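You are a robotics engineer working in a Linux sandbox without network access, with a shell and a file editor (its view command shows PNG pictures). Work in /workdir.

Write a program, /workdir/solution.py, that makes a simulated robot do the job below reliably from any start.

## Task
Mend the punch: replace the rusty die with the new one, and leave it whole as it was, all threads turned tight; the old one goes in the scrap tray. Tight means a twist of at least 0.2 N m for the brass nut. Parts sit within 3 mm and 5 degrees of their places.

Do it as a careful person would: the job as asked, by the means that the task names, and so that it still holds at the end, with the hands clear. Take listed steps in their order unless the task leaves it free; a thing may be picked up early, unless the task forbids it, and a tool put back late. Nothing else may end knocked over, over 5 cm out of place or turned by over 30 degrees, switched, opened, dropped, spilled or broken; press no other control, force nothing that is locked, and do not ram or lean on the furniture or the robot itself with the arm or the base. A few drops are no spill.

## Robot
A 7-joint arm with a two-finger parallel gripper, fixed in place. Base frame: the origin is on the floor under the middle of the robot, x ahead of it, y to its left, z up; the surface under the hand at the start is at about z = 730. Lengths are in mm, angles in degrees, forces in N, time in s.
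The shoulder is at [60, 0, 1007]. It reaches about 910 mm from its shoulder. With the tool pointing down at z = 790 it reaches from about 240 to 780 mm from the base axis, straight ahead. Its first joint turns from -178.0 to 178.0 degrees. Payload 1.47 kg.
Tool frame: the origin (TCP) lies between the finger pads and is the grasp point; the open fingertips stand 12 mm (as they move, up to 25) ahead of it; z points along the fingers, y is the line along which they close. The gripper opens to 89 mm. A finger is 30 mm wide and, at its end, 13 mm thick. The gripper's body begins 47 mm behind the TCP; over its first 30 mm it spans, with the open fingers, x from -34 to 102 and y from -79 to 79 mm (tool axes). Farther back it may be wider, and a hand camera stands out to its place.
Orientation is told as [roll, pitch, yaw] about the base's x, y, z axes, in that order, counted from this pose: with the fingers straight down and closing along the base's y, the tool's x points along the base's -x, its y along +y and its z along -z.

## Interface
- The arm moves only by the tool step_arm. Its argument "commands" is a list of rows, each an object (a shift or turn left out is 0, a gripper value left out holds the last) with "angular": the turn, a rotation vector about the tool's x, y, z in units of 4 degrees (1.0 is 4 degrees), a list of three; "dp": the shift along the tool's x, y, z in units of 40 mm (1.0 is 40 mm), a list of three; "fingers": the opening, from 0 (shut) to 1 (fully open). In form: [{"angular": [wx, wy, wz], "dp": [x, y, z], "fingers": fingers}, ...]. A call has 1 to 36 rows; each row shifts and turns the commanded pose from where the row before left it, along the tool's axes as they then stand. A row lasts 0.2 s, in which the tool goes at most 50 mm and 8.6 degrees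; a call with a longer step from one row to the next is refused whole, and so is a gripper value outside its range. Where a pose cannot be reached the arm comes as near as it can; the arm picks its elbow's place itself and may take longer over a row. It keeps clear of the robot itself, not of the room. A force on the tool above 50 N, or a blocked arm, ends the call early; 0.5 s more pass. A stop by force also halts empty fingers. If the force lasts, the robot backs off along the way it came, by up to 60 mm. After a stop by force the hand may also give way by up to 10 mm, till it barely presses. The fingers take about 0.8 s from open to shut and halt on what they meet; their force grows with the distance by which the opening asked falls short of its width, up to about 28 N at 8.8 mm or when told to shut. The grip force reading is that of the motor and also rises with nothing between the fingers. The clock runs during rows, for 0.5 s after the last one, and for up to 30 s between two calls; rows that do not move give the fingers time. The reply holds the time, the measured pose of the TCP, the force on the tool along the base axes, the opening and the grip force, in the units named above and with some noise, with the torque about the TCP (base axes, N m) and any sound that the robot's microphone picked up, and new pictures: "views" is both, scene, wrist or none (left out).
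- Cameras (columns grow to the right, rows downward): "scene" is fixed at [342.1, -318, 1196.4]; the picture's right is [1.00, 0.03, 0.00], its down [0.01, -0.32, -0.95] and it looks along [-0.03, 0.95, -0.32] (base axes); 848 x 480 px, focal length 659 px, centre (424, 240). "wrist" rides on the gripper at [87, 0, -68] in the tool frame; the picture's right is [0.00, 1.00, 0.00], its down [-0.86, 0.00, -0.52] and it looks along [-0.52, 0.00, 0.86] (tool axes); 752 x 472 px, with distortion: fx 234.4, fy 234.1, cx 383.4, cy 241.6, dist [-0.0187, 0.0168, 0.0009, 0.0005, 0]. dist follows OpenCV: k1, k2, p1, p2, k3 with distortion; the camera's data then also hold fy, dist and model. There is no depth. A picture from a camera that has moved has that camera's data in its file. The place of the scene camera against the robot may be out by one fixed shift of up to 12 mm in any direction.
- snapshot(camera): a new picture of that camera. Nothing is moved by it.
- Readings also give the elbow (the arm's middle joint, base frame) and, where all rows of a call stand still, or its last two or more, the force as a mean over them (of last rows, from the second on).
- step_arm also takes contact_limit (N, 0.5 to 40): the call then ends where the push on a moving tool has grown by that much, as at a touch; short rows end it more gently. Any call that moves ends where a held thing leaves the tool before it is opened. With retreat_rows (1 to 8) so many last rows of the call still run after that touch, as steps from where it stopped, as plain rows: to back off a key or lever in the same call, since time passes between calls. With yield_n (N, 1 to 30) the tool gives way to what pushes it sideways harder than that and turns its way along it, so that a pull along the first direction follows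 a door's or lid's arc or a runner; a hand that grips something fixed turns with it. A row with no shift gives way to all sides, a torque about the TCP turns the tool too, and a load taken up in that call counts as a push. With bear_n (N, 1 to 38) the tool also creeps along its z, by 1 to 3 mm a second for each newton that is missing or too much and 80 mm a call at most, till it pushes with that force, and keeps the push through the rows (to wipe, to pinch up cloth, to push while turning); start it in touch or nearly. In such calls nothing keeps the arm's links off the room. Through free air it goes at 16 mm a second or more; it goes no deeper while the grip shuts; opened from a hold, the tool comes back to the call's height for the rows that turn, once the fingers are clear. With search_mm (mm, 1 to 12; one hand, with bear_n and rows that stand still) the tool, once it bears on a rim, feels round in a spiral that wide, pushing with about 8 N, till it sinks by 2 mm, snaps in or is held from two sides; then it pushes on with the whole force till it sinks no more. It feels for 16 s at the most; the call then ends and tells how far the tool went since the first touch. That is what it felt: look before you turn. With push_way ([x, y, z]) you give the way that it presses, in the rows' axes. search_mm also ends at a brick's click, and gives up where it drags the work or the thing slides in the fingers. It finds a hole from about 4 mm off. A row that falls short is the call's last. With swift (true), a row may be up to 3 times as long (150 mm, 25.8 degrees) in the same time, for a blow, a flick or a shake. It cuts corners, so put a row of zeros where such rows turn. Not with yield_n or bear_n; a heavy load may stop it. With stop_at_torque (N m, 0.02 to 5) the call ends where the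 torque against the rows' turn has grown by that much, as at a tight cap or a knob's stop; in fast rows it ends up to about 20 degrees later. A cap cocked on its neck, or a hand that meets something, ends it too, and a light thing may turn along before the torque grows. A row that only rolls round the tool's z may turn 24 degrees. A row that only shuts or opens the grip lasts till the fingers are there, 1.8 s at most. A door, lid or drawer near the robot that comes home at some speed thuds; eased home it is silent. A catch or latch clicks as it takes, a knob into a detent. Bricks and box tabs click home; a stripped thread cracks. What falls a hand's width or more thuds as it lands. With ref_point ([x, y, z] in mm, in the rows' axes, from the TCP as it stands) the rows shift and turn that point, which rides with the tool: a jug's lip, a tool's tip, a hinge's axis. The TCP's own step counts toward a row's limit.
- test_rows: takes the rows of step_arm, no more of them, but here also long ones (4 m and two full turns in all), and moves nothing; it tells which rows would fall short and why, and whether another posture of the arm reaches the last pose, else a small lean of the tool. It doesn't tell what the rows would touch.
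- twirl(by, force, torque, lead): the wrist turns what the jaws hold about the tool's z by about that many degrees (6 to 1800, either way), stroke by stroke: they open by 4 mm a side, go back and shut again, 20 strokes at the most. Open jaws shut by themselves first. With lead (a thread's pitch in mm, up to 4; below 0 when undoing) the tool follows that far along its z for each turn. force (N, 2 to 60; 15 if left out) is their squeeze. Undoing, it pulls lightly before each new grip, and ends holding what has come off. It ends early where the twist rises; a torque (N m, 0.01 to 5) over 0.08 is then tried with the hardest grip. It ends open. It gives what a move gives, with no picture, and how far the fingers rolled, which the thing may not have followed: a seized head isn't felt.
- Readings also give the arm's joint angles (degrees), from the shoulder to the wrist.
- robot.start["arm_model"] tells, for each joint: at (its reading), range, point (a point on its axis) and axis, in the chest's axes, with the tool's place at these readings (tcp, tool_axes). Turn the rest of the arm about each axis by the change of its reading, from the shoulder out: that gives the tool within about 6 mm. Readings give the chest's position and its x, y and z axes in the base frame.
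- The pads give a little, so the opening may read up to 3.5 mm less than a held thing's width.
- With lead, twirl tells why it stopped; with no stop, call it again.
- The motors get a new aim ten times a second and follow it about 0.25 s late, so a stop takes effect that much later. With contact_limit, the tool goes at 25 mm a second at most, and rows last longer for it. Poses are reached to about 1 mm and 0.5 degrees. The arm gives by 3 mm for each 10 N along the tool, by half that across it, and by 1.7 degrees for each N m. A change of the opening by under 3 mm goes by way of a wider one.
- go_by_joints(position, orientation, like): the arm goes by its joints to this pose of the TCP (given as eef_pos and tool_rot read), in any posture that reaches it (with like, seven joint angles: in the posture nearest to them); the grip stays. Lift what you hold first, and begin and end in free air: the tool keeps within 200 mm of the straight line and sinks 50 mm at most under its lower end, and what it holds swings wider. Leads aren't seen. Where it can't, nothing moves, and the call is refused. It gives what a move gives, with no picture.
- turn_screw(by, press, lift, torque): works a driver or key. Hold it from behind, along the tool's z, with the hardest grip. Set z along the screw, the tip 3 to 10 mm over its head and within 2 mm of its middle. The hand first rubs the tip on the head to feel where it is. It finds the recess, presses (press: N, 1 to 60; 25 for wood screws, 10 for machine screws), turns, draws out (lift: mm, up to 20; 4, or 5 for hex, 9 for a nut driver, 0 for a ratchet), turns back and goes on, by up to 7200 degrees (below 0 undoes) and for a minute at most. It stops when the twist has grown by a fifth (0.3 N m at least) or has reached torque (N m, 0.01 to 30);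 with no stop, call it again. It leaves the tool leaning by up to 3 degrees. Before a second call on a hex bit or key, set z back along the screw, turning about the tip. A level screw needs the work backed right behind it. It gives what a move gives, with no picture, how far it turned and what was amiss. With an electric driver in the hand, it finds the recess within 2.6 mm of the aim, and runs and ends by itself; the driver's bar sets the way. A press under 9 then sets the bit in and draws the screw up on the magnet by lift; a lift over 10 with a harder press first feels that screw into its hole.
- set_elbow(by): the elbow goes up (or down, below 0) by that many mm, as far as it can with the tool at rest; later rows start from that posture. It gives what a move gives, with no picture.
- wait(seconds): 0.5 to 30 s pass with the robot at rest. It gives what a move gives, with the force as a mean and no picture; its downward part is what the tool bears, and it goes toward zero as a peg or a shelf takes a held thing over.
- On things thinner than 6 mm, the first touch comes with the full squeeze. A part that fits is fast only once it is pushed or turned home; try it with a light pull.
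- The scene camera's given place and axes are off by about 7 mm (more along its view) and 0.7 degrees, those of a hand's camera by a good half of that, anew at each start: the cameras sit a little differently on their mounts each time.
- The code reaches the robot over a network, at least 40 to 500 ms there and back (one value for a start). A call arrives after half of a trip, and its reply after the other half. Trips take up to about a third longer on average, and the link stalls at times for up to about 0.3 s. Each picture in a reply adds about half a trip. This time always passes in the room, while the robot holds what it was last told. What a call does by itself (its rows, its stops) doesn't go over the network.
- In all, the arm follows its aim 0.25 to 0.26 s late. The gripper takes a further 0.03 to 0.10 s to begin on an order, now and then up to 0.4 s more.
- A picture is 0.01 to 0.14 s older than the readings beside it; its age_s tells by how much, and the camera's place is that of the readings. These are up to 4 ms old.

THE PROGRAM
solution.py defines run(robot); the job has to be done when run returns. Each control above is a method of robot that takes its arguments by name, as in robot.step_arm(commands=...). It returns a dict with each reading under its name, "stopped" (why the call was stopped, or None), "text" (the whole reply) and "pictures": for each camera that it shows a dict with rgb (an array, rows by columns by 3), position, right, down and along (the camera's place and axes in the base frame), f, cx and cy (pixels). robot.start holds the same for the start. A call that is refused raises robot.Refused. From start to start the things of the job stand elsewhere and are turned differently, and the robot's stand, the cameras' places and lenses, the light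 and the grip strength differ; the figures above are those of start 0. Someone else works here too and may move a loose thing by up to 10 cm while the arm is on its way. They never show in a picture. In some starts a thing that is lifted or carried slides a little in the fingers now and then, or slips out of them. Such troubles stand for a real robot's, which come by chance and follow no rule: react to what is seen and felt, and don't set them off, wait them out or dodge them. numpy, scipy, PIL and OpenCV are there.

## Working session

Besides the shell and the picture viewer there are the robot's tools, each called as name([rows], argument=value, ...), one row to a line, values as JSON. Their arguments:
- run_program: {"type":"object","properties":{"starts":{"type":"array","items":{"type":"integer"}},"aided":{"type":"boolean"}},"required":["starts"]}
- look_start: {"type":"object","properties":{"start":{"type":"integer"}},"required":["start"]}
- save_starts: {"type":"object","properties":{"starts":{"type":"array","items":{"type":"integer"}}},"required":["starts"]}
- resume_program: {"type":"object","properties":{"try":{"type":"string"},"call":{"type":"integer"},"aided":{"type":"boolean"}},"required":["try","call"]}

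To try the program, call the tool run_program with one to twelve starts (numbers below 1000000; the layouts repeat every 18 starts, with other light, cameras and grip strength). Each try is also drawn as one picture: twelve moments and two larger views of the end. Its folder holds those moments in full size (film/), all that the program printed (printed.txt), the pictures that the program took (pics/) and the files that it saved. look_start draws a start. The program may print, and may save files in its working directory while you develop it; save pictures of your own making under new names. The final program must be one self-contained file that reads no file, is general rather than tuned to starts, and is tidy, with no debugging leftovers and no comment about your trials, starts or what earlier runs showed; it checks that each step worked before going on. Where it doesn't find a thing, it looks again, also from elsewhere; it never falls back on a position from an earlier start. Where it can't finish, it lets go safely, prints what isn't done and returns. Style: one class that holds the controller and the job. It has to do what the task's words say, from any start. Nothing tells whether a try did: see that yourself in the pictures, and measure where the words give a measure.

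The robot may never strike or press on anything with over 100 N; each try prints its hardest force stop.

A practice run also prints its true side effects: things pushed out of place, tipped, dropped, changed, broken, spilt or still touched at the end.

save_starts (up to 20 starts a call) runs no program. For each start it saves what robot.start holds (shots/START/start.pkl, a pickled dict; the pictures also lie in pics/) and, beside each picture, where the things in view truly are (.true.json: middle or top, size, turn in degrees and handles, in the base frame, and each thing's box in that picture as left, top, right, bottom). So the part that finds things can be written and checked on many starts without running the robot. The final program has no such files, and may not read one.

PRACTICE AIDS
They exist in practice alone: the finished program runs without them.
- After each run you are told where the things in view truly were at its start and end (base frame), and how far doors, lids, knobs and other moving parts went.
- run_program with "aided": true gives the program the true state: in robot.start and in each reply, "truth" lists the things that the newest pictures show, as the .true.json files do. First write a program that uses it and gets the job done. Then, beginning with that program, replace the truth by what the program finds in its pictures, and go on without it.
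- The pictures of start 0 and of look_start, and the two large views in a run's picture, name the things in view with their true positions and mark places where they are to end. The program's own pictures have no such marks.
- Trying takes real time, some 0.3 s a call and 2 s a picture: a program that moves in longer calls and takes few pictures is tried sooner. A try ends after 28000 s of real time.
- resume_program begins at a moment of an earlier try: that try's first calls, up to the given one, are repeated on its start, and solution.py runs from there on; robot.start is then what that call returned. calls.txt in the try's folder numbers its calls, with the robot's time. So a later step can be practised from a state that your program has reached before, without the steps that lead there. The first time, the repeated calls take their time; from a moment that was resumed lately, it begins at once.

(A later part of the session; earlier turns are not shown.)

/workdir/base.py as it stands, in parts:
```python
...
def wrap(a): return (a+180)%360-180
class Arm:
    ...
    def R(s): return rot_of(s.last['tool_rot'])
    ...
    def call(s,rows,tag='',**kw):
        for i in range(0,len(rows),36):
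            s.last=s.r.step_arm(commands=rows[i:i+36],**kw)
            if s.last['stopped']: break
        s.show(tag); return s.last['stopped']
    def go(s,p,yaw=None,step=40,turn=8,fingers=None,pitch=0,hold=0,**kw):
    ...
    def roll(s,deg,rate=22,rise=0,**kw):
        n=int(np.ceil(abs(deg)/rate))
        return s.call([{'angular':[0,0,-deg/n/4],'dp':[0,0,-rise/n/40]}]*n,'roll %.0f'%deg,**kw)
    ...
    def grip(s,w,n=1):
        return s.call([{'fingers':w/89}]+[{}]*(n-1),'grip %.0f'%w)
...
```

```bash
cd /workdir; cat runs/$(ls runs | tail -1)/printed.txt | sed -n 16,85p | sed "s/('die'.*('brass nu'\(.*\)('brass/\1('brass/" | cut -c1-200
```

```text
go [339.4 395.9 850. ] | 24.9 [339.4, 395.0, 849.4] [-0.1, 0.1, -134.9] F [-0.1, 0.2, 0.4] T [0.03, -0.02, 0.0] w 37.0 0.0 q 68.2 6.7 
go [339.4 395.9 850. ] | 25.7 [339.2, 396.6, 850.0] [0.3, -0.3, -134.9] F [0.2, -0.2, 0.4] T [0.01, 0.02, 0.02] w 37.0 0.0 q 68.4 7.1 
go [339.4 395.9 850. ] | 26.5 [339.2, 395.6, 849.8] [-0.1, 0.1, -134.9] F [-0.4, 0.3, 0.3] T [0.0, 0.01, 0.01] w 37.0 0.1 q 68.2 6.7 
go [339.4 395.9 850. ] | 27.4 [340.4, 395.5, 849.9] [-0.1, 0.1, -134.9] F [-0.2, 0.0, -0.5] T [-0.02, -0.02, 0.0] w 37.0 0.1 q 68.1 6.6 
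go [339.4 395.9 815. ] | 30.5 [339.7, 397.3, 820.4] [-0.1, 0.1, -134.9] F [-1.4, 0.4, 1.7] T [0.01, 0.02, 0.0] w 37.0 0.0 q 67.4 5.8 STOP stopped in row 12: the force on the tool changed by as much as
go [339.4 395.9 821.9] | 31.3 [339.4, 395.7, 821.5] [0.2, -0.3, -135.4] F [0.9, -0.4, -0.8] T [0.0, 0.01, 0.0] w 37.0 0.0 q 67.6 6.7 
go [339.4 395.9 821.9] | 32.1 [339.3, 395.8, 822.7] [0.2, 0.4, -134.9] F [0.3, -0.1, -0.3] T [0.0, -0.01, -0.01] w 37.0 0.2 q 67.7 6.5 
go [339.4 395.9 821.9] | 32.9 [339.1, 396.1, 821.3] [-0.1, 0.1, -134.9] F [0.2, -0.4, 0.0] T [0.01, 0.01, -0.02] w 37.0 0.1 q 67.4 5.9 
go [339.4 395.9 821.9] | 33.7 [339.1, 395.9, 821.2] [-0.1, 0.1, -134.9] F [0.2, 0.0, 0.1] T [-0.01, 0.0, 0.02] w 37.0 0.1 q 67.4 5.9 
roll -125 | 35.7 [339.6, 396.4, 822.0] [0.1, 0.1, 100.0] F [0.7, 0.7, 0.0] T [0.0, 0.04, 0.04] w 37.0 0.1 q 84.0 125.5 
grip 0 | 36.9 [339.3, 396.3, 821.9] [0.1, 0.1, 100.1] F [-0.2, -0.08, 0.35] T [-0.03, 0.04, -0.02] w 26.9 27.6 q 84.0 125.5 
roll 250 | 39.9 [339.2, 396.2, 822.4] [-0.1, 0.1, -9.9] F [0.4, 1.4, -1.0] T [-0.02, -0.01, -0.14] w 26.9 27.8 q 50.8 -114.1 
grip 35 | 41.1 [339.2, 395.0, 822.3] [-0.1, 0.1, -9.9] F [-0.2, 0.84, -0.53] T [0.01, 0.01, 0.02] w 34.9 0.0 q 50.8 -114.3 
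roll -250 | 44.1 [340.0, 395.8, 822.8] [0.4, 0.3, 99.6] F [0.2, 0.5, -0.6] T [0.01, -0.03, -0.03] w 34.9 0.0 q 83.4 126.1 
go [339.4 395.9 822.4] | 44.9 [339.0, 396.1, 821.8] [-0.2, -0.1, 99.8] F [0.0, -0.7, 0.1] T [-0.01, -0.01, 0.01] w 34.9 0.0 q 83.6 126.2 
snap 7 stroke [, [269.0, 467.0, 803.0], -45.0, 0), ('brass nu', [339.0, 396.0, 803.0], -43.0, 0), ('rusty di', [304.0, 431.0, 761.0], -45.0, 0)]
grip 0 | 46.3 [339.1, 396.2, 822.0] [-0.2, -0.2, 99.8] F [0.72, 0.35, 0.0] T [-0.01, -0.01, -0.04] w 26.9 27.9 q 83.6 126.2 
roll 250 | 49.3 [338.6, 396.2, 822.7] [0.3, -0.3, -10.3] F [2.2, 2.2, -1.9] T [-0.02, -0.01, -0.16] w 26.9 27.6 q 50.7 -113.4 
grip 35 | 50.3 [338.5, 395.9, 823.7] [0.3, -0.3, -10.2] F [0.49, 0.48, -0.67] T [0.02, 0.01, 0.02] w 34.8 0.1 q 50.7 -113.5 
roll -250 | 53.3 [339.3, 396.3, 823.3] [-0.1, 0.0, 99.8] F [-0.1, 0.1, 0.0] T [-0.04, 0.0, 0.0] w 34.8 0.1 q 82.4 126.7 
go [339.4 395.9 822.7] | 54.1 [339.4, 396.2, 823.2] [-0.1, 0.0, 100.1] F [0.9, 0.3, 0.2] T [-0.01, -0.04, -0.02] w 34.8 0.1 q 82.3 126.4 
snap 8 stroke [, [269.0, 467.0, 803.0], -45.0, 0), ('brass nu', [339.0, 396.0, 803.0], -42.0, 0), ('rusty di', [304.0, 431.0, 761.0], -45.0, 0)]
grip 0 | 55.3 [339.4, 396.4, 822.4] [0.0, 0.0, 100.1] F [-0.01, 0.04, 0.14] T [0.01, 0.04, -0.03] w 26.8 27.7 q 82.2 126.3 
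roll 250 | 58.3 [338.1, 396.2, 822.7] [0.1, -0.2, -10.3] F [-0.2, 0.4, -2.9] T [0.03, -0.02, -0.21] w 26.8 27.8 q 49.9 -113.1 
grip 35 | 59.3 [339.3, 396.1, 824.2] [0.1, -0.2, -10.3] F [-0.01, 0.16, -0.93] T [0.0, 0.03, -0.03] w 34.8 0.1 q 49.9 -113.2 
roll -250 | 62.4 [339.1, 395.6, 824.3] [-0.1, 0.0, 99.9] F [0.4, -1.0, -0.2] T [0.01, 0.0, -0.01] w 34.8 0.1 q 82.3 126.7 
go [339.4 395.9 822.7] | 63.2 [339.1, 396.9, 822.2] [-0.1, 0.0, 99.9] F [0.3, 0.2, 0.7] T [0.01, -0.02, 0.06] w 34.8 0.2 q 82.2 126.6 
snap 9 stroke [, [269.0, 467.0, 803.0], -45.0, 0), ('brass nu', [339.0, 396.0, 803.0], -40.0, 0), ('rusty di', [304.0, 431.0, 761.0], -45.0, 0)]
grip 0 | 64.5 [339.2, 396.9, 822.3] [-0.1, 0.0, 99.9] F [0.14, -0.08, 0.17] T [0.04, 0.0, -0.02] w 26.4 27.8 q 82.2 126.6 
roll 250 | 67.6 [339.3, 396.1, 822.9] [0.0, 0.1, -9.6] F [2.7, 0.5, 0.2] T [0.03, 0.01, -0.02] w 26.4 28.3 q 49.9 -114.3 
grip 35 | 68.6 [338.4, 396.1, 824.1] [0.0, 0.1, -10.1] F [0.22, 0.23, -0.81] T [0.03, -0.01, -0.01] w 35.4 0.0 q 50.0 -113.8 
roll -250 | 71.6 [339.8, 396.5, 823.6] [0.0, -0.3, 99.9] F [0.0, 0.6, 1.3] T [-0.03, 0.0, 0.02] w 35.4 0.1 q 82.3 126.2 
go [339.4 395.9 822.9] | 72.4 [338.9, 395.5, 822.5] [0.1, 0.2, 99.8] F [0.5, 0.3, -0.2] T [-0.01, 0.01, 0.01] w 35.4 0.1 q 82.5 126.7 
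snap 10 stroke [, [269.0, 467.0, 803.0], -45.0, 0), ('brass nu', [339.0, 396.0, 804.0], 61.0, 0), ('rusty di', [304.0, 431.0, 761.0], -45.0, 0)]
grip 0 | 73.8 [339.5, 395.6, 822.7] [0.1, 0.2, 99.8] F [1.16, 0.26, 0.21] T [0.06, -0.03, 0.03] w 26.8 27.5 q 82.4 126.7 
roll 250 | 76.8 [339.1, 396.3, 823.7] [0.0, -0.3, -9.7] F [0.7, 0.3, -0.9] T [0.03, -0.03, 0.0] w 26.4 28.0 q 51.0 -113.9 
grip 35 | 77.8 [339.4, 396.1, 824.6] [0.0, -0.3, -10.3] F [0.03, 0.03, -0.79] T [-0.01, 0.01, 0.0] w 35.1 0.1 q 51.1 -113.4 
roll -250 | 80.9 [339.6, 395.5, 824.4] [0.1, 0.0, 99.7] F [0.3, 0.3, 1.0] T [0.02, 0.01, -0.01] w 35.1 0.0 q 82.5 126.5 
go [339.4 395.9 823.7] | 81.7 [339.2, 396.0, 823.5] [0.1, 0.0, 100.1] F [0.1, 0.0, 0.2] T [0.0, 0.0, -0.03] w 35.1 0.1 q 82.4 126.2 
snap 11 stroke [, [269.0, 467.0, 803.0], -45.0, 0), ('brass nu', [339.0, 396.0, 805.0], -52.0, 0), ('rusty di', [304.0, 431.0, 761.0], -45.0, 0)]
grip 0 | 83.0 [339.2, 396.1, 823.7] [0.1, 0.0, 100.1] F [-0.18, 0.28, -0.22] T [0.0, 0.04, -0.04] w 26.8 27.6 q 82.4 126.2 
roll 250 | 86.1 [339.3, 396.0, 824.7] [0.1, -0.2, -9.7] F [2.4, 0.0, 0.2] T [0.0, -0.06, 0.0] w 26.8 27.8 q 50.7 -114.0 
go [339.3 396.  834.7] | 87.3 [339.3, 396.0, 824.7] [0.1, -0.3, -9.4] F [4.8, 0.9, 0.0] T [0.02, -0.04, 0.03] w 26.8 27.5 q 50.6 -114.2 STOP stopped in row 3: the force on the tool changed by as much 
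go [339.3 396.  824.7] | 88.1 [339.4, 396.0, 824.6] [0.0, 0.0, -9.7] F [2.7, -3.1, -0.1] T [0.0, -0.09, 0.03] w 26.8 27.8 q 50.5 -114.3 
grip 35 | 89.2 [338.4, 396.8, 824.5] [-0.1, 0.5, -10.1] F [0.45, -0.28, 0.06] T [-0.02, -0.05, -0.02] w 34.8 0.0 q 50.4 -114.3 
roll -250 | 92.2 [338.6, 395.2, 824.4] [0.2, 0.0, 99.7] F [0.1, -0.4, 0.7] T [0.04, 0.02, 0.01] w 34.8 0.0 q 82.6 126.5 
go [339.4 395.9 824.7] | 93.0 [339.5, 396.7, 825.0] [0.3, 0.0, 100.0] F [0.0, 0.0, -0.2] T [-0.01, 0.02, -0.03] w 34.8 0.0 q 82.4 126.1 
snap 12 stroke [, [269.0, 467.0, 803.0], -45.0, 0), ('brass nu', [339.0, 396.0, 806.0], -162.0, 0), ('rusty di', [304.0, 431.0, 761.0], -45.0, 0)]
grip 0 | 94.3 [339.2, 396.6, 824.9] [0.3, 0.0, 100.0] F [-0.39, -0.25, 0.29] T [0.04, 0.02, 0.02] w 26.7 27.8 q 82.4 126.2 
roll 250 | 98.3 [339.8, 395.9, 825.8] [-0.2, -0.2, -10.0] F [-0.3, -1.1, 0.3] T [0.01, -0.02, 0.0] w 26.3 27.7 q 47.7 -112.8 
go [339.8 395.9 835.8] | 99.4 [339.8, 395.9, 825.8] [-0.2, -0.2, -10.1] F [0.0, -1.4, -0.3] T [-0.01, 0.04, 0.0] w 26.3 27.3 q 47.6 -112.7 STOP stopped in row 2: the force on the tool changed by as mu
go [339.8 395.9 825.8] | 100.2 [340.0, 395.9, 825.8] [-0.1, 0.3, -10.2] F [-1.0, -2.8, 0.3] T [-0.1, -0.01, -0.06] w 26.3 28.0 q 47.3 -113.4 
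grip 35 | 101.9 [340.0, 396.8, 824.8] [-0.1, 0.3, -10.2] F [-0.16, -0.19, 0.07] T [0.03, -0.04, 0.02] w 34.2 0.1 q 47.3 -113.3 
roll -250 | 104.9 [339.2, 397.5, 824.2] [0.1, 0.0, 99.8] F [0.5, 0.9, -1.0] T [-0.02, 0.0, 0.01] w 34.2 0.1 q 76.6 128.5 
go [339.4 395.9 825.8] | 105.7 [339.4, 394.9, 826.6] [0.1, -0.1, 100.0] F [0.4, 0.1, 0.3] T [-0.02, 0.01, 0.03] w 34.2 0.1 q 76.6 128.3 
snap 13 stroke [, [269.0, 467.0, 803.0], -45.0, 0), ('brass nu', [339.0, 396.0, 806.0], 89.0, 0), ('rusty di', [304.0, 431.0, 761.0], -45.0, 0)]
grip 0 | 107.1 [339.6, 394.8, 826.3] [0.1, 0.0, 100.0] F [0.66, 0.23, 0.02] T [0.03, -0.01, 0.0] w 26.4 28.1 q 76.5 128.3 
roll 250 | 110.1 [338.3, 396.1, 826.9] [0.2, 0.3, -9.9] F [-1.3, 1.8, 0.8] T [0.01, -0.01, -0.02] w 26.4 27.8 q 45.5 -113.3 
go [338.3 396.1 836.9] | 111.3 [338.3, 396.1, 826.9] [0.3, 0.4, -9.7] F [-0.6, 2.4, -0.3] T [0.0, -0.01, -0.03] w 26.4 28.0 q 45.4 -113.5 STOP stopped in row 3: the force on the tool changed by as muc
go [338.3 396.1 826.9] | 112.1 [338.2, 396.2, 826.9] [0.0, -0.1, -10.0] F [-2.4, 1.8, -0.4] T [0.12, 0.05, 0.03] w 26.4 27.4 q 45.7 -112.5 
grip 35 | 113.1 [339.3, 395.3, 826.9] [-0.4, -0.2, -10.0] F [-0.42, 0.51, -0.24] T [0.01, 0.01, 0.03] w 35.2 0.0 q 45.8 -112.3 
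roll -250 | 116.1 [339.7, 394.4, 827.3] [-0.1, 0.5, 99.6] F [-0.2, -0.8, -0.4] T [0.0, 0.01, 0.0] w 35.2 0.0 q 74.7 130.2 
go [339.4 395.9 826.9] | 116.9 [339.4, 397.1, 827.5] [-0.2, 0.0, 99.8] F [0.3, 0.3, 0.3] T [0.03, -0.01, -0.01] w 35.2 0.2 q 74.5 129.7 
snap 14 stroke [, [269.0, 467.0, 803.0], -45.0, 0), ('brass nu', [339.0, 396.0, 807.0], -22.0, 0), ('rusty di', [304.0, 431.0, 761.0], -45.0, 0)]
grip 0 | 118.2 [339.0, 397.0, 827.4] [-0.2, 0.0, 99.8] F [-0.15, -0.16, 0.24] T [-0.01, 0.0, -0.03] w 26.7 28.3 q 74.5 129.7 
roll 250 | 121.3 [340.1, 396.0, 828.1] [0.0, 0.0, -9.9] F [1.6, -2.4, 0.3] T [0.03, -0.02, -0.05] w 26.7 28.0 q 45.4 -112.8 
go [340.1 396.  838.1] | 122.3 [340.1, 396.0, 828.1] [0.1, -0.1, -9.8] F [2.8, 0.2, -1.9] T [-0.03, 0.03, -0.03] w 26.7 27.9 q 45.4 -112.8 STOP stopped in row 2: the force on the tool changed by as mu
go [340.1 396.  828.1] | 123.1 [340.1, 396.0, 828.1] [0.0, -0.1, -9.8] F [1.8, -2.2, 0.4] T [-0.03, 0.0, -0.02] w 26.7 27.8 q 45.4 -112.8 
grip 35 | 124.6 [339.3, 396.6, 827.8] [0.0, -0.1, -10.1] F [0.46, -0.34, -0.12] T [0.02, -0.01, -0.01] w 35.0 0.0 q 45.5 -112.4 
roll -250 | 127.7 [340.1, 397.0, 828.1] [0.1, -0.2, 99.9] F [-0.1, 1.0, 1.0] T [-0.01, 0.05, 0.0] w 35.0 0.0 q 74.6 129.0 
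```

```bash
cd /workdir; cat > pl.py <<'EOF'
import sys,re,os
run=sys.argv[1] if sys.argv[1]!='-' else sorted(os.listdir('runs'))[-1]
L=open(f'runs/{run}/printed.txt').read().split('\n')
pat=sys.argv[4] if len(sys.argv)>4 else '.'
for i,l in list(enumerate(L))[int(sys.argv[2]):int(sys.argv[3])]:
    if not re.search(pat,l) or 'stops so far' in l: continue
    if l.startswith('snap'):
        l=l.split('[(')[0]+' '.join(m for m in re.findall(r"\('[^)]*\)",l) if re.search(os.environ.get('TH','brass'),m))
    l=re.sub(r"\.0(?=[,\]])",'',l).replace(', ',',').replace('stopped in ','').replace(': the force on the tool changed by as much as was asked','')
    print(i,l[:190])
EOF
python3 pl.py - 85 230 'snap|STOP|roll 250' | cut -c1-140
```

```text
86 snap 15 stroke ('brass nu',[269,467,803],-45,0) ('brass nu',[339,396,808],-132,0)
88 roll 250 | 133.0 [338.9,396.1,829.2] [0.2,-0.2,-9.9] F [0.3,5.2,-1.6] T [-0.01,-0.01,-0.04] w 27.0 27.8 q 45.3 -112.6 
89 go [338.9 396.1 839.2] | 134.3 [338.9,396.1,829.2] [0.1,-0.2,-9.9] F [0.2,0.4,0.6] T [0.02,0.02,0.05] w 27.0 27.7 q 45.3 -112.5 STOP row 
94 snap 16 stroke ('brass nu',[269,467,803],-45,0) ('brass nu',[339,396,809],119,0)
96 roll 250 | 144.3 [338.6,395.9,829.9] [0,0,-10] F [0.3,-0.8,1.1] T [-0.02,0.03,-0.02] w 26.2 27.5 q 44.8 -112.5 
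97 go [338.6 395.9 839.9] | 145.5 [338.6,395.9,829.9] [0,0,-10.2] F [1.3,-0.6,-0.1] T [0,0.01,0.05] w 26.2 28.0 q 44.8 -112.3 STOP row 3: th
102 snap 17 stroke ('brass nu',[269,467,803],-45,0) ('brass nu',[339,396,810],8,0)
104 roll 250 | 155.5 [339.7,396,830.9] [0,-0.2,-9.8] F [-0.8,-3,0.3] T [0.04,0,-0.03] w 27.2 27.6 q 41.8 -111.7 
105 go [339.7 396.  840.9] | 156.6 [339.7,396,830.9] [0.1,-0.2,-10] F [0.6,-1.5,0.8] T [0.01,0.01,-0.01] w 27.2 28.1 q 41.7 -111.6 STOP row 
110 snap 18 stroke ('brass nu',[269,467,803],-45,0) ('brass nu',[339,396,811],-102,0)
113 snap 19 nut in hand ('brass nu',[269,467,803],-45,0) ('brass nu',[339,396,811],-102,0)
116 go [360.6 304.  750. ] | 174.3 [361.7,305.4,754.7] [-0.1,-0.1,-45] F [-0.4,-0.2,0.2] T [-0.01,-0.02,0.02] w 34.7 0.0 q 44.1 -88.9 STOP r
119 snap 20 nut down ('brass nu',[269,467,803],-45,0) ('brass nu',[339,396,811],-102,0)
126 go [268.7 466.7 815. ] | 187.1 [267.8,467.3,820.1] [0.3,0,-134.8] F [-0.1,0.3,0.6] T [-0.03,-0.01,0] w 36.9 0.4 q 59.3 23.6 STOP row 12:
133 roll 250 | 196.7 [267.5,466.9,822.8] [0,0,-9.6] F [2.9,4.4,-0.6] T [0.18,-0.03,0.02] w 26.6 28.5 q 40.5 -94.9 
137 snap 21 stroke ('brass nu',[269,467,804],-177,0) ('brass nu',[339,396,811],-102,0)
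139 roll 250 | 206.1 [269,466.7,823.1] [0,0.2,-9.5] F [-3,-0.8,0] T [0.04,0.01,-0.01] w 26.7 27.9 q 39.3 -94.9 
143 snap 22 stroke ('brass nu',[269,467,805],73,0) ('brass nu',[339,396,811],-102,0)
145 roll 250 | 215.3 [268.3,466.8,824.1] [0.1,-0.5,-9.8] F [3.3,1.5,-1.5] T [0.04,-0.07,-0.02] w 26.8 27.9 q 39.4 -93.8 
149 snap 23 stroke ('brass nu',[269,467,806],-37,0) ('brass nu',[339,396,811],-102,0)
151 roll 250 | 224.5 [267.8,466.8,825.3] [0.2,0.2,-9.5] F [-1.4,2.9,-0.1] T [-0.01,0.06,-0.03] w 26.1 28.3 q 40.7 -95.7 
155 snap 24 stroke ('brass nu',[269,467,807],-146,0) ('brass nu',[339,396,811],-102,0)
157 roll 250 | 233.7 [267.9,466.7,825.7] [0,-0.2,-9.5] F [-1.9,0.7,-0.4] T [0.01,0.03,-0.03] w 26.7 27.8 q 39.7 -94.6 
161 snap 25 stroke ('brass nu',[269,467,808],103,0) ('brass nu',[339,396,811],-102,0)
163 roll 250 | 242.7 [269.1,466.6,826] [0.1,0.1,-9.7] F [-1.1,0.2,-1.5] T [0,0.01,-0.04] w 26.6 27.7 q 38.9 -94.7 
164 go [269.1 466.6 836. ] | 243.9 [269.1,466.6,826] [0.1,0.1,-9.7] F [-1.7,-0.2,0.9] T [-0.01,0.03,0.04] w 26.6 28.1 q 38.9 -94.7 STOP row 
169 snap 26 stroke ('brass nu',[269,467,809],-7,0) ('brass nu',[339,396,811],-102,0)
171 roll 250 | 254.0 [268.7,466.6,826.8] [0.1,0,-9.5] F [2.9,3.4,0.6] T [-0.08,0.05,-0.05] w 26.4 28.0 q 38.6 -94.6 
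172 go [268.7 466.6 836.8] | 255.2 [268.7,466.6,826.8] [0,0,-9.2] F [0.8,-1,-0.3] T [-0.02,-0.03,0.03] w 26.4 28.5 q 38.6 -94.8 STOP row 3: 
177 snap 27 stroke ('brass nu',[269,467,809],-117,0) ('brass nu',[339,396,811],-102,0)
179 roll 250 | 265.2 [268.9,466.7,827.2] [-0.1,0,-9.7] F [0.4,1.2,-2.6] T [0.07,0.01,-0.02] w 26.8 27.7 q 38.0 -94.1 
180 go [268.9 466.7 837.2] | 266.4 [268.9,466.8,827.2] [-0.1,0,-9.8] F [-0.6,-1,-0.2] T [-0.02,-0.01,0] w 26.8 27.5 q 38.1 -94.0 STOP row 3:
185 snap 28 stroke ('brass nu',[269,467,810],132,0) ('brass nu',[339,396,811],-102,0)
187 roll 250 | 276.8 [268.2,467,827.2] [-0.1,-0.2,-9.8] F [-0.1,0.2,-1] T [0.03,0.03,0] w 27.0 28.0 q 38.1 -93.7 
191 snap 29 nut in hand ('brass nu',[268,467,833],-12,0) ('brass nu',[339,396,811],-102,0)
194 go [169.7 480.8 750. ] | 285.3 [168.9,482.4,755.2] [0.3,-0.1,-44.8] F [-0.9,-0.8,-0.3] T [-0.04,0.04,-0.06] w 27.0 27.7 q 52.4 -43.2 STO
197 snap 30 nut down ('brass nu',[169,482,737],-12,0) ('brass nu',[339,396,811],-102,0)
200 snap 31 head before ('brass nu',[169,482,737],-12,0) ('brass nu',[339,396,811],-102,0)
202 snap 32 head before ('brass nu',[169,482,737],-12,0) ('brass nu',[339,396,811],-102,0)
213 snap 33 head at ('brass nu',[169,482,737],-12,0) ('brass nu',[339,396,811],-102,0)
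215 snap 34 head gripped ('brass nu',[169,482,737],-12,0) ('brass nu',[339,396,811],-102,0)
216 go [304.9 430.6 821.1] | 309.0 [304.2,430.5,816.6] [0,0.3,-44.9] F [0,0.2,-3.2] T [0.01,-0.04,-0.01] w 43.7 28.4 q 36.5 -66.9 STOP row 5
217 snap 35 head lift ('brass nu',[169,482,737],-12,0) ('brass nu',[339,396,811],-102,0)
218 go [304.2 430.5 828.6] | 310.5 [304.4,430.4,817.5] [0.1,0.7,-44.9] F [-0.1,-0.4,-2.2] T [-0.02,0,-0.03] w 43.7 27.8 q 36.2 -67.3 STOP ro
219 snap 36 head lift ('brass nu',[169,482,737],-12,0) ('brass nu',[339,396,811],-102,0)
220 go [304.4 430.4 829.5] | 312.0 [304.8,431.2,818.7] [-0.1,-0.3,-44.9] F [1.1,-0.7,-2.9] T [-0.01,0.01,-0.02] w 43.7 27.8 q 36.9 -66.1 STO
221 snap 37 head lift ('brass nu',[169,482,737],-12,0) ('brass nu',[339,396,811],-102,0)
222 go [304.  431.3 870. ] | 313.4 [303.9,435.7,875.6] [1.7,0.2,-44.5] F [-0.8,-0.5,-0.3] T [0.03,0.03,0.02] w 0.1 22.8 q 35.2 -69.2 STOP ro
223 snap 38 head up ('brass nu',[169,482,737],-12,0) ('brass nu',[339,396,811],-102,0)
224 snap 39 head up ('brass nu',[169,482,737],-12,0) ('brass nu',[339,396,811],-102,0)
227 go [381.8 509.1 750. ] | 320.8 [383.9,510.1,754.1] [0.1,0.2,-45] F [-0.2,-0.2,0.5] T [0,0.01,0.03] w 0.1 22.9 q 40.8 -66.0 STOP row 20: 
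228 snap 40 head set ('brass nu',[169,482,737],-12,0) ('brass nu',[339,396,811],-102,0)
```

```bash
cd /workdir; cat > main.py <<'EOF'
def run(robot):
    a=Arm(robot); a.show=lambda t='':None
    T={t['name']:t for t in robot.start['truth']}
    h=T['punch head']; Y=h['yaw']; c=np.array([*h['centre'][:2],0.]); u=np.array([np.cos(np.radians(Y)),np.sin(np.radians(Y)),0]); v=np.cross(Z,u)
    P=lambda x,y,z: c+u*x+v*y+Z*z
    def nut():
        t=[t for t in robot.snapshot(camera='wrist')['truth'] if t['name']=='brass nut']
        return min(t,key=lambda t:np.linalg.norm(np.array(t['centre'])-P(50,0,803)))['yaw']
    a.go(P(50,0,900),Y,fingers=37/89); a.go(P(50,0,835),Y); a.go(P(50,0,822),Y,step=5,contact_limit=5);a.go(P(50,0,822),Y)
    a.grip(0); print('grip',a.last['finger_force'],a.last['gripper_width'])
    for i in range(3):
        a.grip(35); a.go(P(50,0,822),Y-130 if i else Y-130,turn=8) if i==0 else a.roll(wrap(Y-130-a.yaw)); a.grip(0)
        a.roll(160,rate=23)
        print(i,'nut',nut()-Y,a.last['torque'],end='; ')
EOF
cat base.py main.py > solution.py
```

```text
(no output)
```

run_program(starts=[1,2,3,4,5,9,10,16], aided=true)

```text
start 1: the program ran to its end; ended at 35 s after 20 calls; force stops 0; side effects: punch nut is still touched; picture: runs/008_start1/film.png
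truly, at the start (base frame, mm): die middle [387.0, 403.0, 739.0], turned 139.0 degrees; stripper pad middle [198.0, 537.0, 777.0], turned -45.0 degrees; punch head middle [198.0, 537.0, 795.0], turned -45.0 degrees; brass nut middle [163.0, 573.0, 803.0], turned -45.0 degrees; brass nut middle [233.0, 502.0, 803.0], turned -45.0 degrees; rusty die middle [198.0, 537.0, 761.0], turned -45.0 degrees; scrap tray top [302.0, 623.0, 734.0], turned -130.0 degrees; scrap tray middle [302.0, 623.0, 745.0], turned -130.0 degrees
truly, at the end (base frame, mm): die middle [387.0, 403.0, 739.0], turned 139.0 degrees; stripper pad middle [198.0, 537.0, 777.0], turned -45.0 degrees; punch head middle [198.0, 537.0, 796.0], turned -45.0 degrees; brass nut middle [163.0, 573.0, 803.0], turned -45.0 degrees; brass nut middle [233.0, 502.0, 805.0], turned 48.0 degrees; rusty die middle [198.0, 537.0, 761.0], turned -45.0 degrees; scrap tray top [302.0, 623.0, 734.0], turned -130.0 degrees; scrap tray middle [302.0, 623.0, 745.0], turned -130.0 degrees; leaflet middle [482.0, 773.0, 863.0], turned -40.0 degrees
grip 28.1 26.6
0 nut 132.0 [-0.01, -0.01, -0.05]; 1 nut -68.0 [-0.03, 0.03, 0.01]; 2 nut 93.0 [-0.05, 0.04, -0.02];

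start 2: the program ran to its end; ended at 28 s after 20 calls; force stops 0; side effects: punch nut is still touched; picture: runs/008_start2/film.png
truly, at the start (base frame, mm): die middle [340.0, 408.0, 739.0], turned -115.0 degrees; stripper pad middle [163.0, 502.0, 777.0], turned -45.0 degrees; punch head middle [163.0, 502.0, 795.0], turned -45.0 degrees; brass nut middle [127.0, 537.0, 803.0], turned -45.0 degrees; brass nut middle [198.0, 467.0, 803.0], turned -45.0 degrees; rusty die middle [163.0, 502.0, 761.0], turned -45.0 degrees; scrap tray top [63.0, 757.0, 734.0], turned -45.0 degrees
truly, at the end (base frame, mm): die middle [340.0, 408.0, 739.0], turned -115.0 degrees; stripper pad middle [163.0, 502.0, 777.0], turned -45.0 degrees; punch head middle [163.0, 502.0, 796.0], turned -45.0 degrees; brass nut middle [127.0, 537.0, 803.0], turned -45.0 degrees; brass nut middle [198.0, 467.0, 804.0], turned 57.0 degrees; rusty die middle [163.0, 502.0, 761.0], turned -45.0 degrees; scrap tray top [63.0, 757.0, 734.0], turned -45.0 degrees; leaflet middle [416.0, 669.0, 863.0], turned -56.0 degrees; scrap tray middle [63.0, 757.0, 745.0], turned -45.0 degrees
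grip 27.8 26.8
0 nut 0.0 [-0.07, 0.03, -0.21]; 1 nut 2.0 [-0.1, 0.0, -0.24]; 2 nut 102.0 [-0.02, 0.0, -0.01];

start 3: the program ran to its end; ended at 30 s after 20 calls; force stops 0; side effects: punch nut is still touched; picture: runs/008_start3/film.png
truly, at the start (base frame, mm): die middle [529.0, 530.0, 739.0], turned -103.0 degrees; stripper pad middle [339.0, 537.0, 777.0], turned -45.0 degrees; punch head middle [339.0, 537.0, 795.0], turned -45.0 degrees; brass nut middle [304.0, 573.0, 803.0], turned -45.0 degrees; brass nut middle [375.0, 502.0, 803.0], turned -45.0 degrees; rusty die middle [339.0, 537.0, 761.0], turned -45.0 degrees; scrap tray top [240.0, 792.0, 734.0], turned -45.0 degrees
truly, at the end (base frame, mm): die middle [529.0, 530.0, 739.0], turned -103.0 degrees; stripper pad middle [339.0, 537.0, 777.0], turned -45.0 degrees; punch head middle [339.0, 537.0, 795.0], turned -45.0 degrees; brass nut middle [304.0, 573.0, 803.0], turned -45.0 degrees; brass nut middle [375.0, 502.0, 803.0], turned -45.0 degrees; rusty die middle [339.0, 537.0, 761.0], turned -45.0 degrees; scrap tray top [240.0, 792.0, 734.0], turned -45.0 degrees; scrap tray middle [240.0, 792.0, 745.0], turned -45.0 degrees; leaflet middle [496.0, 851.0, 863.0], turned -58.0 degrees
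grip 22.3 26.7
0 nut 0.0 [0.0, -0.04, -0.09]; 1 nut 0.0 [-0.04, -0.01, -0.11]; 2 nut 0.0 [0.0, -0.02, -0.11];

start 4: the program ran to its end; ended at 34 s after 20 calls; force stops 0; side effects: punch nut is still touched; picture: runs/008_start4/film.png
truly, at the start (base frame, mm): die middle [282.0, 573.0, 739.0], turned 150.0 degrees; stripper pad middle [127.0, 537.0, 777.0], turned -45.0 degrees; punch head middle [127.0, 537.0, 795.0], turned -45.0 degrees; brass nut middle [92.0, 573.0, 803.0], turned -45.0 degrees; brass nut middle [163.0, 502.0, 803.0], turned -45.0 degrees; rusty die middle [127.0, 537.0, 761.0], turned -45.0 degrees; scrap tray top [28.0, 792.0, 734.0], turned -45.0 degrees
truly, at the end (base frame, mm): die middle [282.0, 573.0, 739.0], turned 150.0 degrees; stripper pad middle [127.0, 537.0, 777.0], turned -45.0 degrees; punch head middle [127.0, 537.0, 795.0], turned -45.0 degrees; brass nut middle [92.0, 573.0, 803.0], turned -45.0 degrees; brass nut middle [163.0, 502.0, 805.0], turned -12.0 degrees; rusty die middle [127.0, 537.0, 761.0], turned -45.0 degrees; scrap tray top [28.0, 792.0, 734.0], turned -45.0 degrees; scrap tray middle [28.0, 792.0, 745.0], turned -45.0 degrees; leaflet middle [296.0, 896.0, 863.0], turned -44.0 degrees
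grip 27.7 26.7
0 nut 73.0 [-0.01, 0.0, 0.02]; 1 nut -127.0 [0.06, 0.01, -0.03]; 2 nut 33.0 [-0.03, 0.02, 0.01];

start 5: the program ran to its end; ended at 34 s after 20 calls; force stops 0; side effects: punch nut is still touched; picture: runs/008_start5/film.png
truly, at the start (base frame, mm): die middle [519.0, 403.0, 739.0], turned 50.0 degrees; stripper pad middle [304.0, 431.0, 777.0], turned -45.0 degrees; punch head middle [304.0, 431.0, 795.0], turned -45.0 degrees; brass nut middle [269.0, 467.0, 803.0], turned -45.0 degrees; brass nut middle [339.0, 396.0, 803.0], turned -45.0 degrees; rusty die middle [304.0, 431.0, 761.0], turned -45.0 degrees; scrap tray top [205.0, 686.0, 734.0], turned -45.0 degrees
truly, at the end (base frame, mm): die middle [519.0, 403.0, 739.0], turned 50.0 degrees; stripper pad middle [304.0, 431.0, 777.0], turned -45.0 degrees; punch head middle [304.0, 431.0, 795.0], turned -45.0 degrees; brass nut middle [269.0, 467.0, 803.0], turned -45.0 degrees; brass nut middle [339.0, 396.0, 804.0], turned 156.0 degrees; rusty die middle [304.0, 431.0, 761.0], turned -45.0 degrees; scrap tray top [205.0, 686.0, 734.0], turned -45.0 degrees; scrap tray middle [205.0, 686.0, 745.0], turned -45.0 degrees; leaflet middle [596.0, 634.0, 863.0], turned -41.0 degrees
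grip 27.6 26.9
0 nut 0.0 [-0.05, -0.02, -0.24]; 1 nut 41.0 [-0.04, 0.03, -0.06]; 2 nut 201.0 [0.14, 0.0, 0.0];

start 9: the program ran to its end; ended at 33 s after 20 calls; force stops 0; side effects: punch nut is still touched; picture: runs/008_start9/film.png
truly, at the start (base frame, mm): die middle [528.0, 102.0, 739.0], turned -151.0 degrees; stripper pad middle [420.0, 290.0, 777.0], turned -90.0 degrees; punch head middle [420.0, 290.0, 795.0], turned -90.0 degrees; brass nut middle [420.0, 340.0, 803.0], turned -90.0 degrees; brass nut middle [420.0, 240.0, 803.0], turned -90.0 degrees; rusty die middle [420.0, 290.0, 761.0], turned -90.0 degrees; scrap tray top [558.0, 238.0, 734.0], turned -174.0 degrees; scrap tray middle [558.0, 238.0, 745.0], turned -174.0 degrees; leaflet middle [775.0, 332.0, 863.0], turned -86.0 degrees
truly, at the end (base frame, mm): die middle [528.0, 102.0, 739.0], turned -151.0 degrees; stripper pad middle [420.0, 290.0, 777.0], turned -90.0 degrees; punch head middle [420.0, 290.0, 795.0], turned -90.0 degrees; brass nut middle [420.0, 340.0, 803.0], turned -90.0 degrees; brass nut middle [420.0, 240.0, 803.0], turned -90.0 degrees; rusty die middle [420.0, 290.0, 761.0], turned -90.0 degrees; scrap tray top [558.0, 238.0, 734.0], turned -174.0 degrees; scrap tray middle [558.0, 238.0, 745.0], turned -174.0 degrees; leaflet middle [775.0, 332.0, 863.0], turned -86.0 degrees
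grip 22.7 26.8
0 nut 0.0 [-0.02, 0.01, -0.12]; 1 nut 0.0 [0.01, 0.01, -0.09]; 2 nut 0.0 [-0.01, 0.05, -0.16];

start 10: the program ran to its end; ended at 28 s after 20 calls; force stops 0; side effects: punch nut is still touched; picture: runs/008_start10/film.png
truly, at the start (base frame, mm): die middle [524.0, 95.0, 739.0], turned 126.0 degrees; stripper pad middle [420.0, 240.0, 777.0], turned -90.0 degrees; punch head middle [420.0, 240.0, 795.0], turned -90.0 degrees; brass nut middle [420.0, 290.0, 803.0], turned -90.0 degrees; brass nut middle [420.0, 190.0, 803.0], turned -90.0 degrees; rusty die middle [420.0, 240.0, 761.0], turned -90.0 degrees; scrap tray top [530.0, 490.0, 734.0], turned -90.0 degrees; leaflet middle [739.0, 271.0, 863.0], turned -86.0 degrees
truly, at the end (base frame, mm): die middle [524.0, 95.0, 739.0], turned 126.0 degrees; stripper pad middle [420.0, 240.0, 777.0], turned -90.0 degrees; punch head middle [420.0, 240.0, 795.0], turned -90.0 degrees; brass nut middle [420.0, 290.0, 803.0], turned -90.0 degrees; brass nut middle [420.0, 190.0, 803.0], turned -90.0 degrees; rusty die middle [420.0, 240.0, 761.0], turned -90.0 degrees; scrap tray top [530.0, 490.0, 734.0], turned -90.0 degrees; leaflet middle [739.0, 271.0, 863.0], turned -86.0 degrees; scrap tray middle [530.0, 490.0, 745.0], turned -90.0 degrees
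grip 27.9 26.8
0 nut 0.0 [0.01, 0.0, -0.13]; 1 nut 0.0 [-0.04, 0.01, -0.11]; 2 nut 0.0 [-0.01, 0.02, -0.18];

start 16: the program ran to its end; ended at 33 s after 20 calls; force stops 0; side effects: punch nut is still touched; picture: runs/008_start16/film.png
truly, at the start (base frame, mm): die middle [488.0, -33.0, 739.0], turned 80.0 degrees; stripper pad middle [420.0, 190.0, 777.0], turned -90.0 degrees; punch head middle [420.0, 190.0, 795.0], turned -90.0 degrees; brass nut middle [420.0, 240.0, 803.0], turned -90.0 degrees; brass nut middle [420.0, 140.0, 803.0], turned -90.0 degrees; rusty die middle [420.0, 190.0, 761.0], turned -90.0 degrees; scrap tray top [530.0, 440.0, 734.0], turned -90.0 degrees; scrap tray middle [530.0, 440.0, 745.0], turned -90.0 degrees; leaflet middle [651.0, 90.0, 863.0], turned -85.0 degrees
truly, at the end (base frame, mm): die middle [488.0, -33.0, 739.0], turned 80.0 degrees; stripper pad middle [420.0, 190.0, 777.0], turned -90.0 degrees; punch head middle [420.0, 190.0, 795.0], turned -90.0 degrees; brass nut middle [420.0, 240.0, 803.0], turned -90.0 degrees; brass nut middle [420.0, 140.0, 805.0], turned -60.0 degrees; rusty die middle [420.0, 190.0, 761.0], turned -90.0 degrees; scrap tray top [530.0, 440.0, 734.0], turned -90.0 degrees; leaflet middle [651.0, 90.0, 863.0], turned -85.0 degrees; scrap tray middle [530.0, 440.0, 745.0], turned -90.0 degrees
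grip 26.6 27.1
0 nut 71.0 [0.02, -0.05, -0.03]; 1 nut 230.0 [0.03, 0.0, -0.03]; 2 nut 30.0 [0.07, -0.08, 0.01];
```

```bash
cd /workdir; cat > main.py <<'EOF'
def run(robot):
    a=Arm(robot); a.show=lambda t='':None
    T={t['name']:t for t in robot.start['truth']}
    h=T['punch head']; Y=h['yaw']; c=np.array([*h['centre'][:2],0.]); u=np.array([np.cos(np.radians(Y)),np.sin(np.radians(Y)),0]); v=np.cross(Z,u)
    P=lambda x,y,z: c+u*x+v*y+Z*z
    def nut():
        t=[t for t in robot.snapshot(camera='wrist')['truth'] if t['name']=='brass nut']
        return min(t,key=lambda t:np.linalg.norm(np.array(t['centre'])-P(50,0,803)))['yaw']-Y
    a.go(P(50,0,900),Y,fingers=37/89); a.go(P(50,0,835),Y); a.go(P(50,0,822),Y,step=5,contact_limit=5);a.go(P(50,0,822),Y)
    def reset(z=822):
        a.grip(35); a.roll(wrap(Y-130-a.yaw)+1e-3); a.go(P(50,0,z)); a.grip(0)
    reset()
    out=[]
    for i in range(30):
        a.roll(2); out.append((round(a.yaw-Y,1),a.last['gripper_width'],a.last['torque'][2]))
    print(out)
    for rate in (2,8,23):
        for th in (0.2,0.25,0.3,0.35,0.4,0.5):
            reset(); y0=a.yaw
            st=a.roll(70 if rate==2 else 140,rate=rate,stop_at_torque=th)
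            print('rate',rate,'th',th,'turned %.0f'%wrap(a.yaw-y0),a.last['torque'][2],'nut',nut(),st and st[:150])
            if not st: break
    reset()
    a.call([{'angular':[0,0,-6],}]*6,swift=True); print('swift',nut())
    for f in (15,30):
        reset(821)
        a.call([{}]*5,bear_n=f); print(a.last['force'],a.p)
        a.call([{'angular':[0,0,-2],}]*12,bear_n=f); print('bear',f,a.last['force'],a.last['torque'],a.p,a.yaw,a.last['stopped'],nut())
        a.go(P(50,0,822))
EOF
cat base.py main.py > solution.py
```

```text
(no output)
```

run_program(starts=[3], aided=true)

```text
start 3: the program ran to its end; ended at 166 s after 132 calls; force stops 0; side effects: punch head is still touched; punch nut is still touched; picture: runs/009_start3/film.png
truly, at the start (base frame, mm): die middle [529.0, 530.0, 739.0], turned -103.0 degrees; stripper pad middle [339.0, 537.0, 777.0], turned -45.0 degrees; punch head middle [339.0, 537.0, 795.0], turned -45.0 degrees; brass nut middle [304.0, 573.0, 803.0], turned -45.0 degrees; brass nut middle [375.0, 502.0, 803.0], turned -45.0 degrees; rusty die middle [339.0, 537.0, 761.0], turned -45.0 degrees; scrap tray top [240.0, 792.0, 734.0], turned -45.0 degrees
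truly, at the end (base frame, mm): die middle [529.0, 530.0, 739.0], turned -103.0 degrees; stripper pad middle [339.0, 537.0, 777.0], turned -45.0 degrees; punch head middle [339.0, 537.0, 795.0], turned -45.0 degrees; brass nut middle [304.0, 573.0, 803.0], turned -45.0 degrees; brass nut middle [375.0, 502.0, 803.0], turned -39.0 degrees; rusty die middle [339.0, 537.0, 761.0], turned -45.0 degrees; scrap tray top [240.0, 792.0, 734.0], turned -45.0 degrees; scrap tray middle [240.0, 792.0, 745.0], turned -45.0 degrees; leaflet middle [496.0, 851.0, 863.0], turned -58.0 degrees
[(-128.4, 26.2, -0.23), (-126.3, 26.9, -0.22), (-124.6, 26.9, -0.23), (-122.5, 26.9, -0.17), (-120.3, 26.9, -0.15), (-118.5, 26.9, -0.18), (-116.3, 26.9, -0.12), (-114.3, 26.9, -0.07), (-112.4, 26.9, -0.1), (-110.3, 26.5, -0.06), (-108.2, 26.5, -0.08), (-106.2, 26.0, -0.19), (-104.4, 26.0, -0.23), (-102.5, 26.5, -0.29), (-100.6, 26.5, -0.32), (-98.5, 26.5, -0.21), (-96.4, 27.1, -0.25), (-94.5, 27.1, -0.21), (-92.2, 27.1, -0.19), (-90.4, 27.1, -0.16), (-88.1, 27.1, -0.14), (-86.3, 27.1, -0.1), (-84.4, 27.1, -0.07), (-82.3, 27.1, -0.09), (-80.0, 26.2, 0.02), (-78.3, 26.2, -0.08), (-76.3, 26.0, -0.15), (-74.6, 26.0, -0.26), (-72.8, 26.6, -0.29), (-70.4, 26.6, -0.26)]
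rate 2 th 0.2 turned 0 0.05 nut 0.0 stopped in row 2: the torque grew by the amount asked; the commanded pose is now the measured one
rate 2 th 0.25 turned 2 0.07 nut 0.0 stopped in row 3: the torque grew by the amount asked; the commanded pose is now the measured one
rate 2 th 0.3 turned 28 0.0 nut 0.0 stopped in row 15: the torque grew by the amount asked; the commanded pose is now the measured one
rate 2 th 0.35 turned 29 0.09 nut 0.0 stopped in row 16: the torque grew by the amount asked; the commanded pose is now the measured one
rate 2 th 0.4 turned 70 -0.15 nut 0.0 None
rate 8 th 0.2 turned 1 0.02 nut 0.0 stopped in row 2: the torque grew by the amount asked; the commanded pose is now the measured one
rate 8 th 0.25 turned 26 0.09 nut 0.0 stopped in row 5: the torque grew by the amount asked; the commanded pose is now the measured one
rate 8 th 0.3 turned 28 0.02 nut 0.0 stopped in row 6: the torque grew by the amount asked; the commanded pose is now the measured one
rate 8 th 0.35 turned 140 -0.06 nut 0.0 None
rate 23 th 0.2 turned 32 0.07 nut 0.0 stopped in row 3: the torque grew by the amount asked; the commanded pose is now the measured one
rate 23 th 0.25 turned 58 -0.05 nut 0.0 stopped in row 5: the torque grew by the amount asked; the commanded pose is now the measured one
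rate 23 th 0.3 turned 140 -0.03 nut 0.0 None
swift 0.0
[-4.0, -6.4, 15.8] [375.2 502.2 821.1]
bear 15 [-2.4, 5.3, 14.9] [-0.09, 0.25, -0.32] [372.9 511.  821.3] -79.5 None 1.0
[-9.4, -12.0, 29.9] [375.7 502.2 820.9]
bear 30 [-7.0, 7.4, 29.3] [-0.26, 0.51, -0.51] [372.5 514.4 821.4] -79.6 None 6.0
```

```bash
cd /workdir; cat > main.py <<'EOF'
def run(robot):
    a=Arm(robot); a.show=lambda t='':None
    T={t['name']:t for t in robot.start['truth']}
    h=T['punch head']; Y=h['yaw']; c=np.array([*h['centre'][:2],0.]); u=np.array([np.cos(np.radians(Y)),np.sin(np.radians(Y)),0]); v=np.cross(Z,u)
    P=lambda x,y,z: c+u*x+v*y+Z*z
    def nut(x=50):
        t=[t for t in robot.snapshot(camera='wrist')['truth'] if t['name']=='brass nut']
        return min(t,key=lambda t:np.linalg.norm(np.array(t['centre'])-P(x,0,803)))['yaw']-Y
    a.go(P(50,0,900),Y,fingers=37/89); a.go(P(50,0,835),Y); a.go(P(50,0,822),Y,step=5,contact_limit=5);a.go(P(50,0,822),Y)
    def reset(z=822,yaw=-15,dx=0):
        a.grip(35); a.go(P(50,0,z),Y+yaw); a.go(P(50,0,z)+a.R[:,0]*dx); a.grip(0)
    def sweep(tag,n=12,d=3,ref=0):
        out=[]
        for i in range(n):
            a.call([{'angular':[0,0,-d/4]}],**({'ref_point':[-ref,0,0]} if ref else {})); out.append('%.2f'%a.last['torque'][2])
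        print(tag,' '.join(out),'F',a.last['force'],a.last['gripper_width'],np.round(a.p-P(50,0,0),1),'nut',nut())
    reset(); sweep('plain')
    reset(826); sweep('high')
    reset(); a.call([{'dp':[0,0,-5/40]}]); sweep('pull')
    r=robot.twirl(by=-120,force=60,torque=2); a.last=r; print(r['stopped'],r['fingers rolled'],r['strokes'],'twirl nut',nut())
    for dx in (10,13):
        reset(dx=dx); sweep(f'dx{dx}',ref=dx)
    for dz in (5,10):
        reset(821); a.call([{'dp':[0,0,dz/40/3]}]*3); sweep(f'press{dz}')
        a.call([{'dp':[0,0,-dz/40]}])
EOF
cat base.py main.py > solution.py
```

```text
(no output)
```

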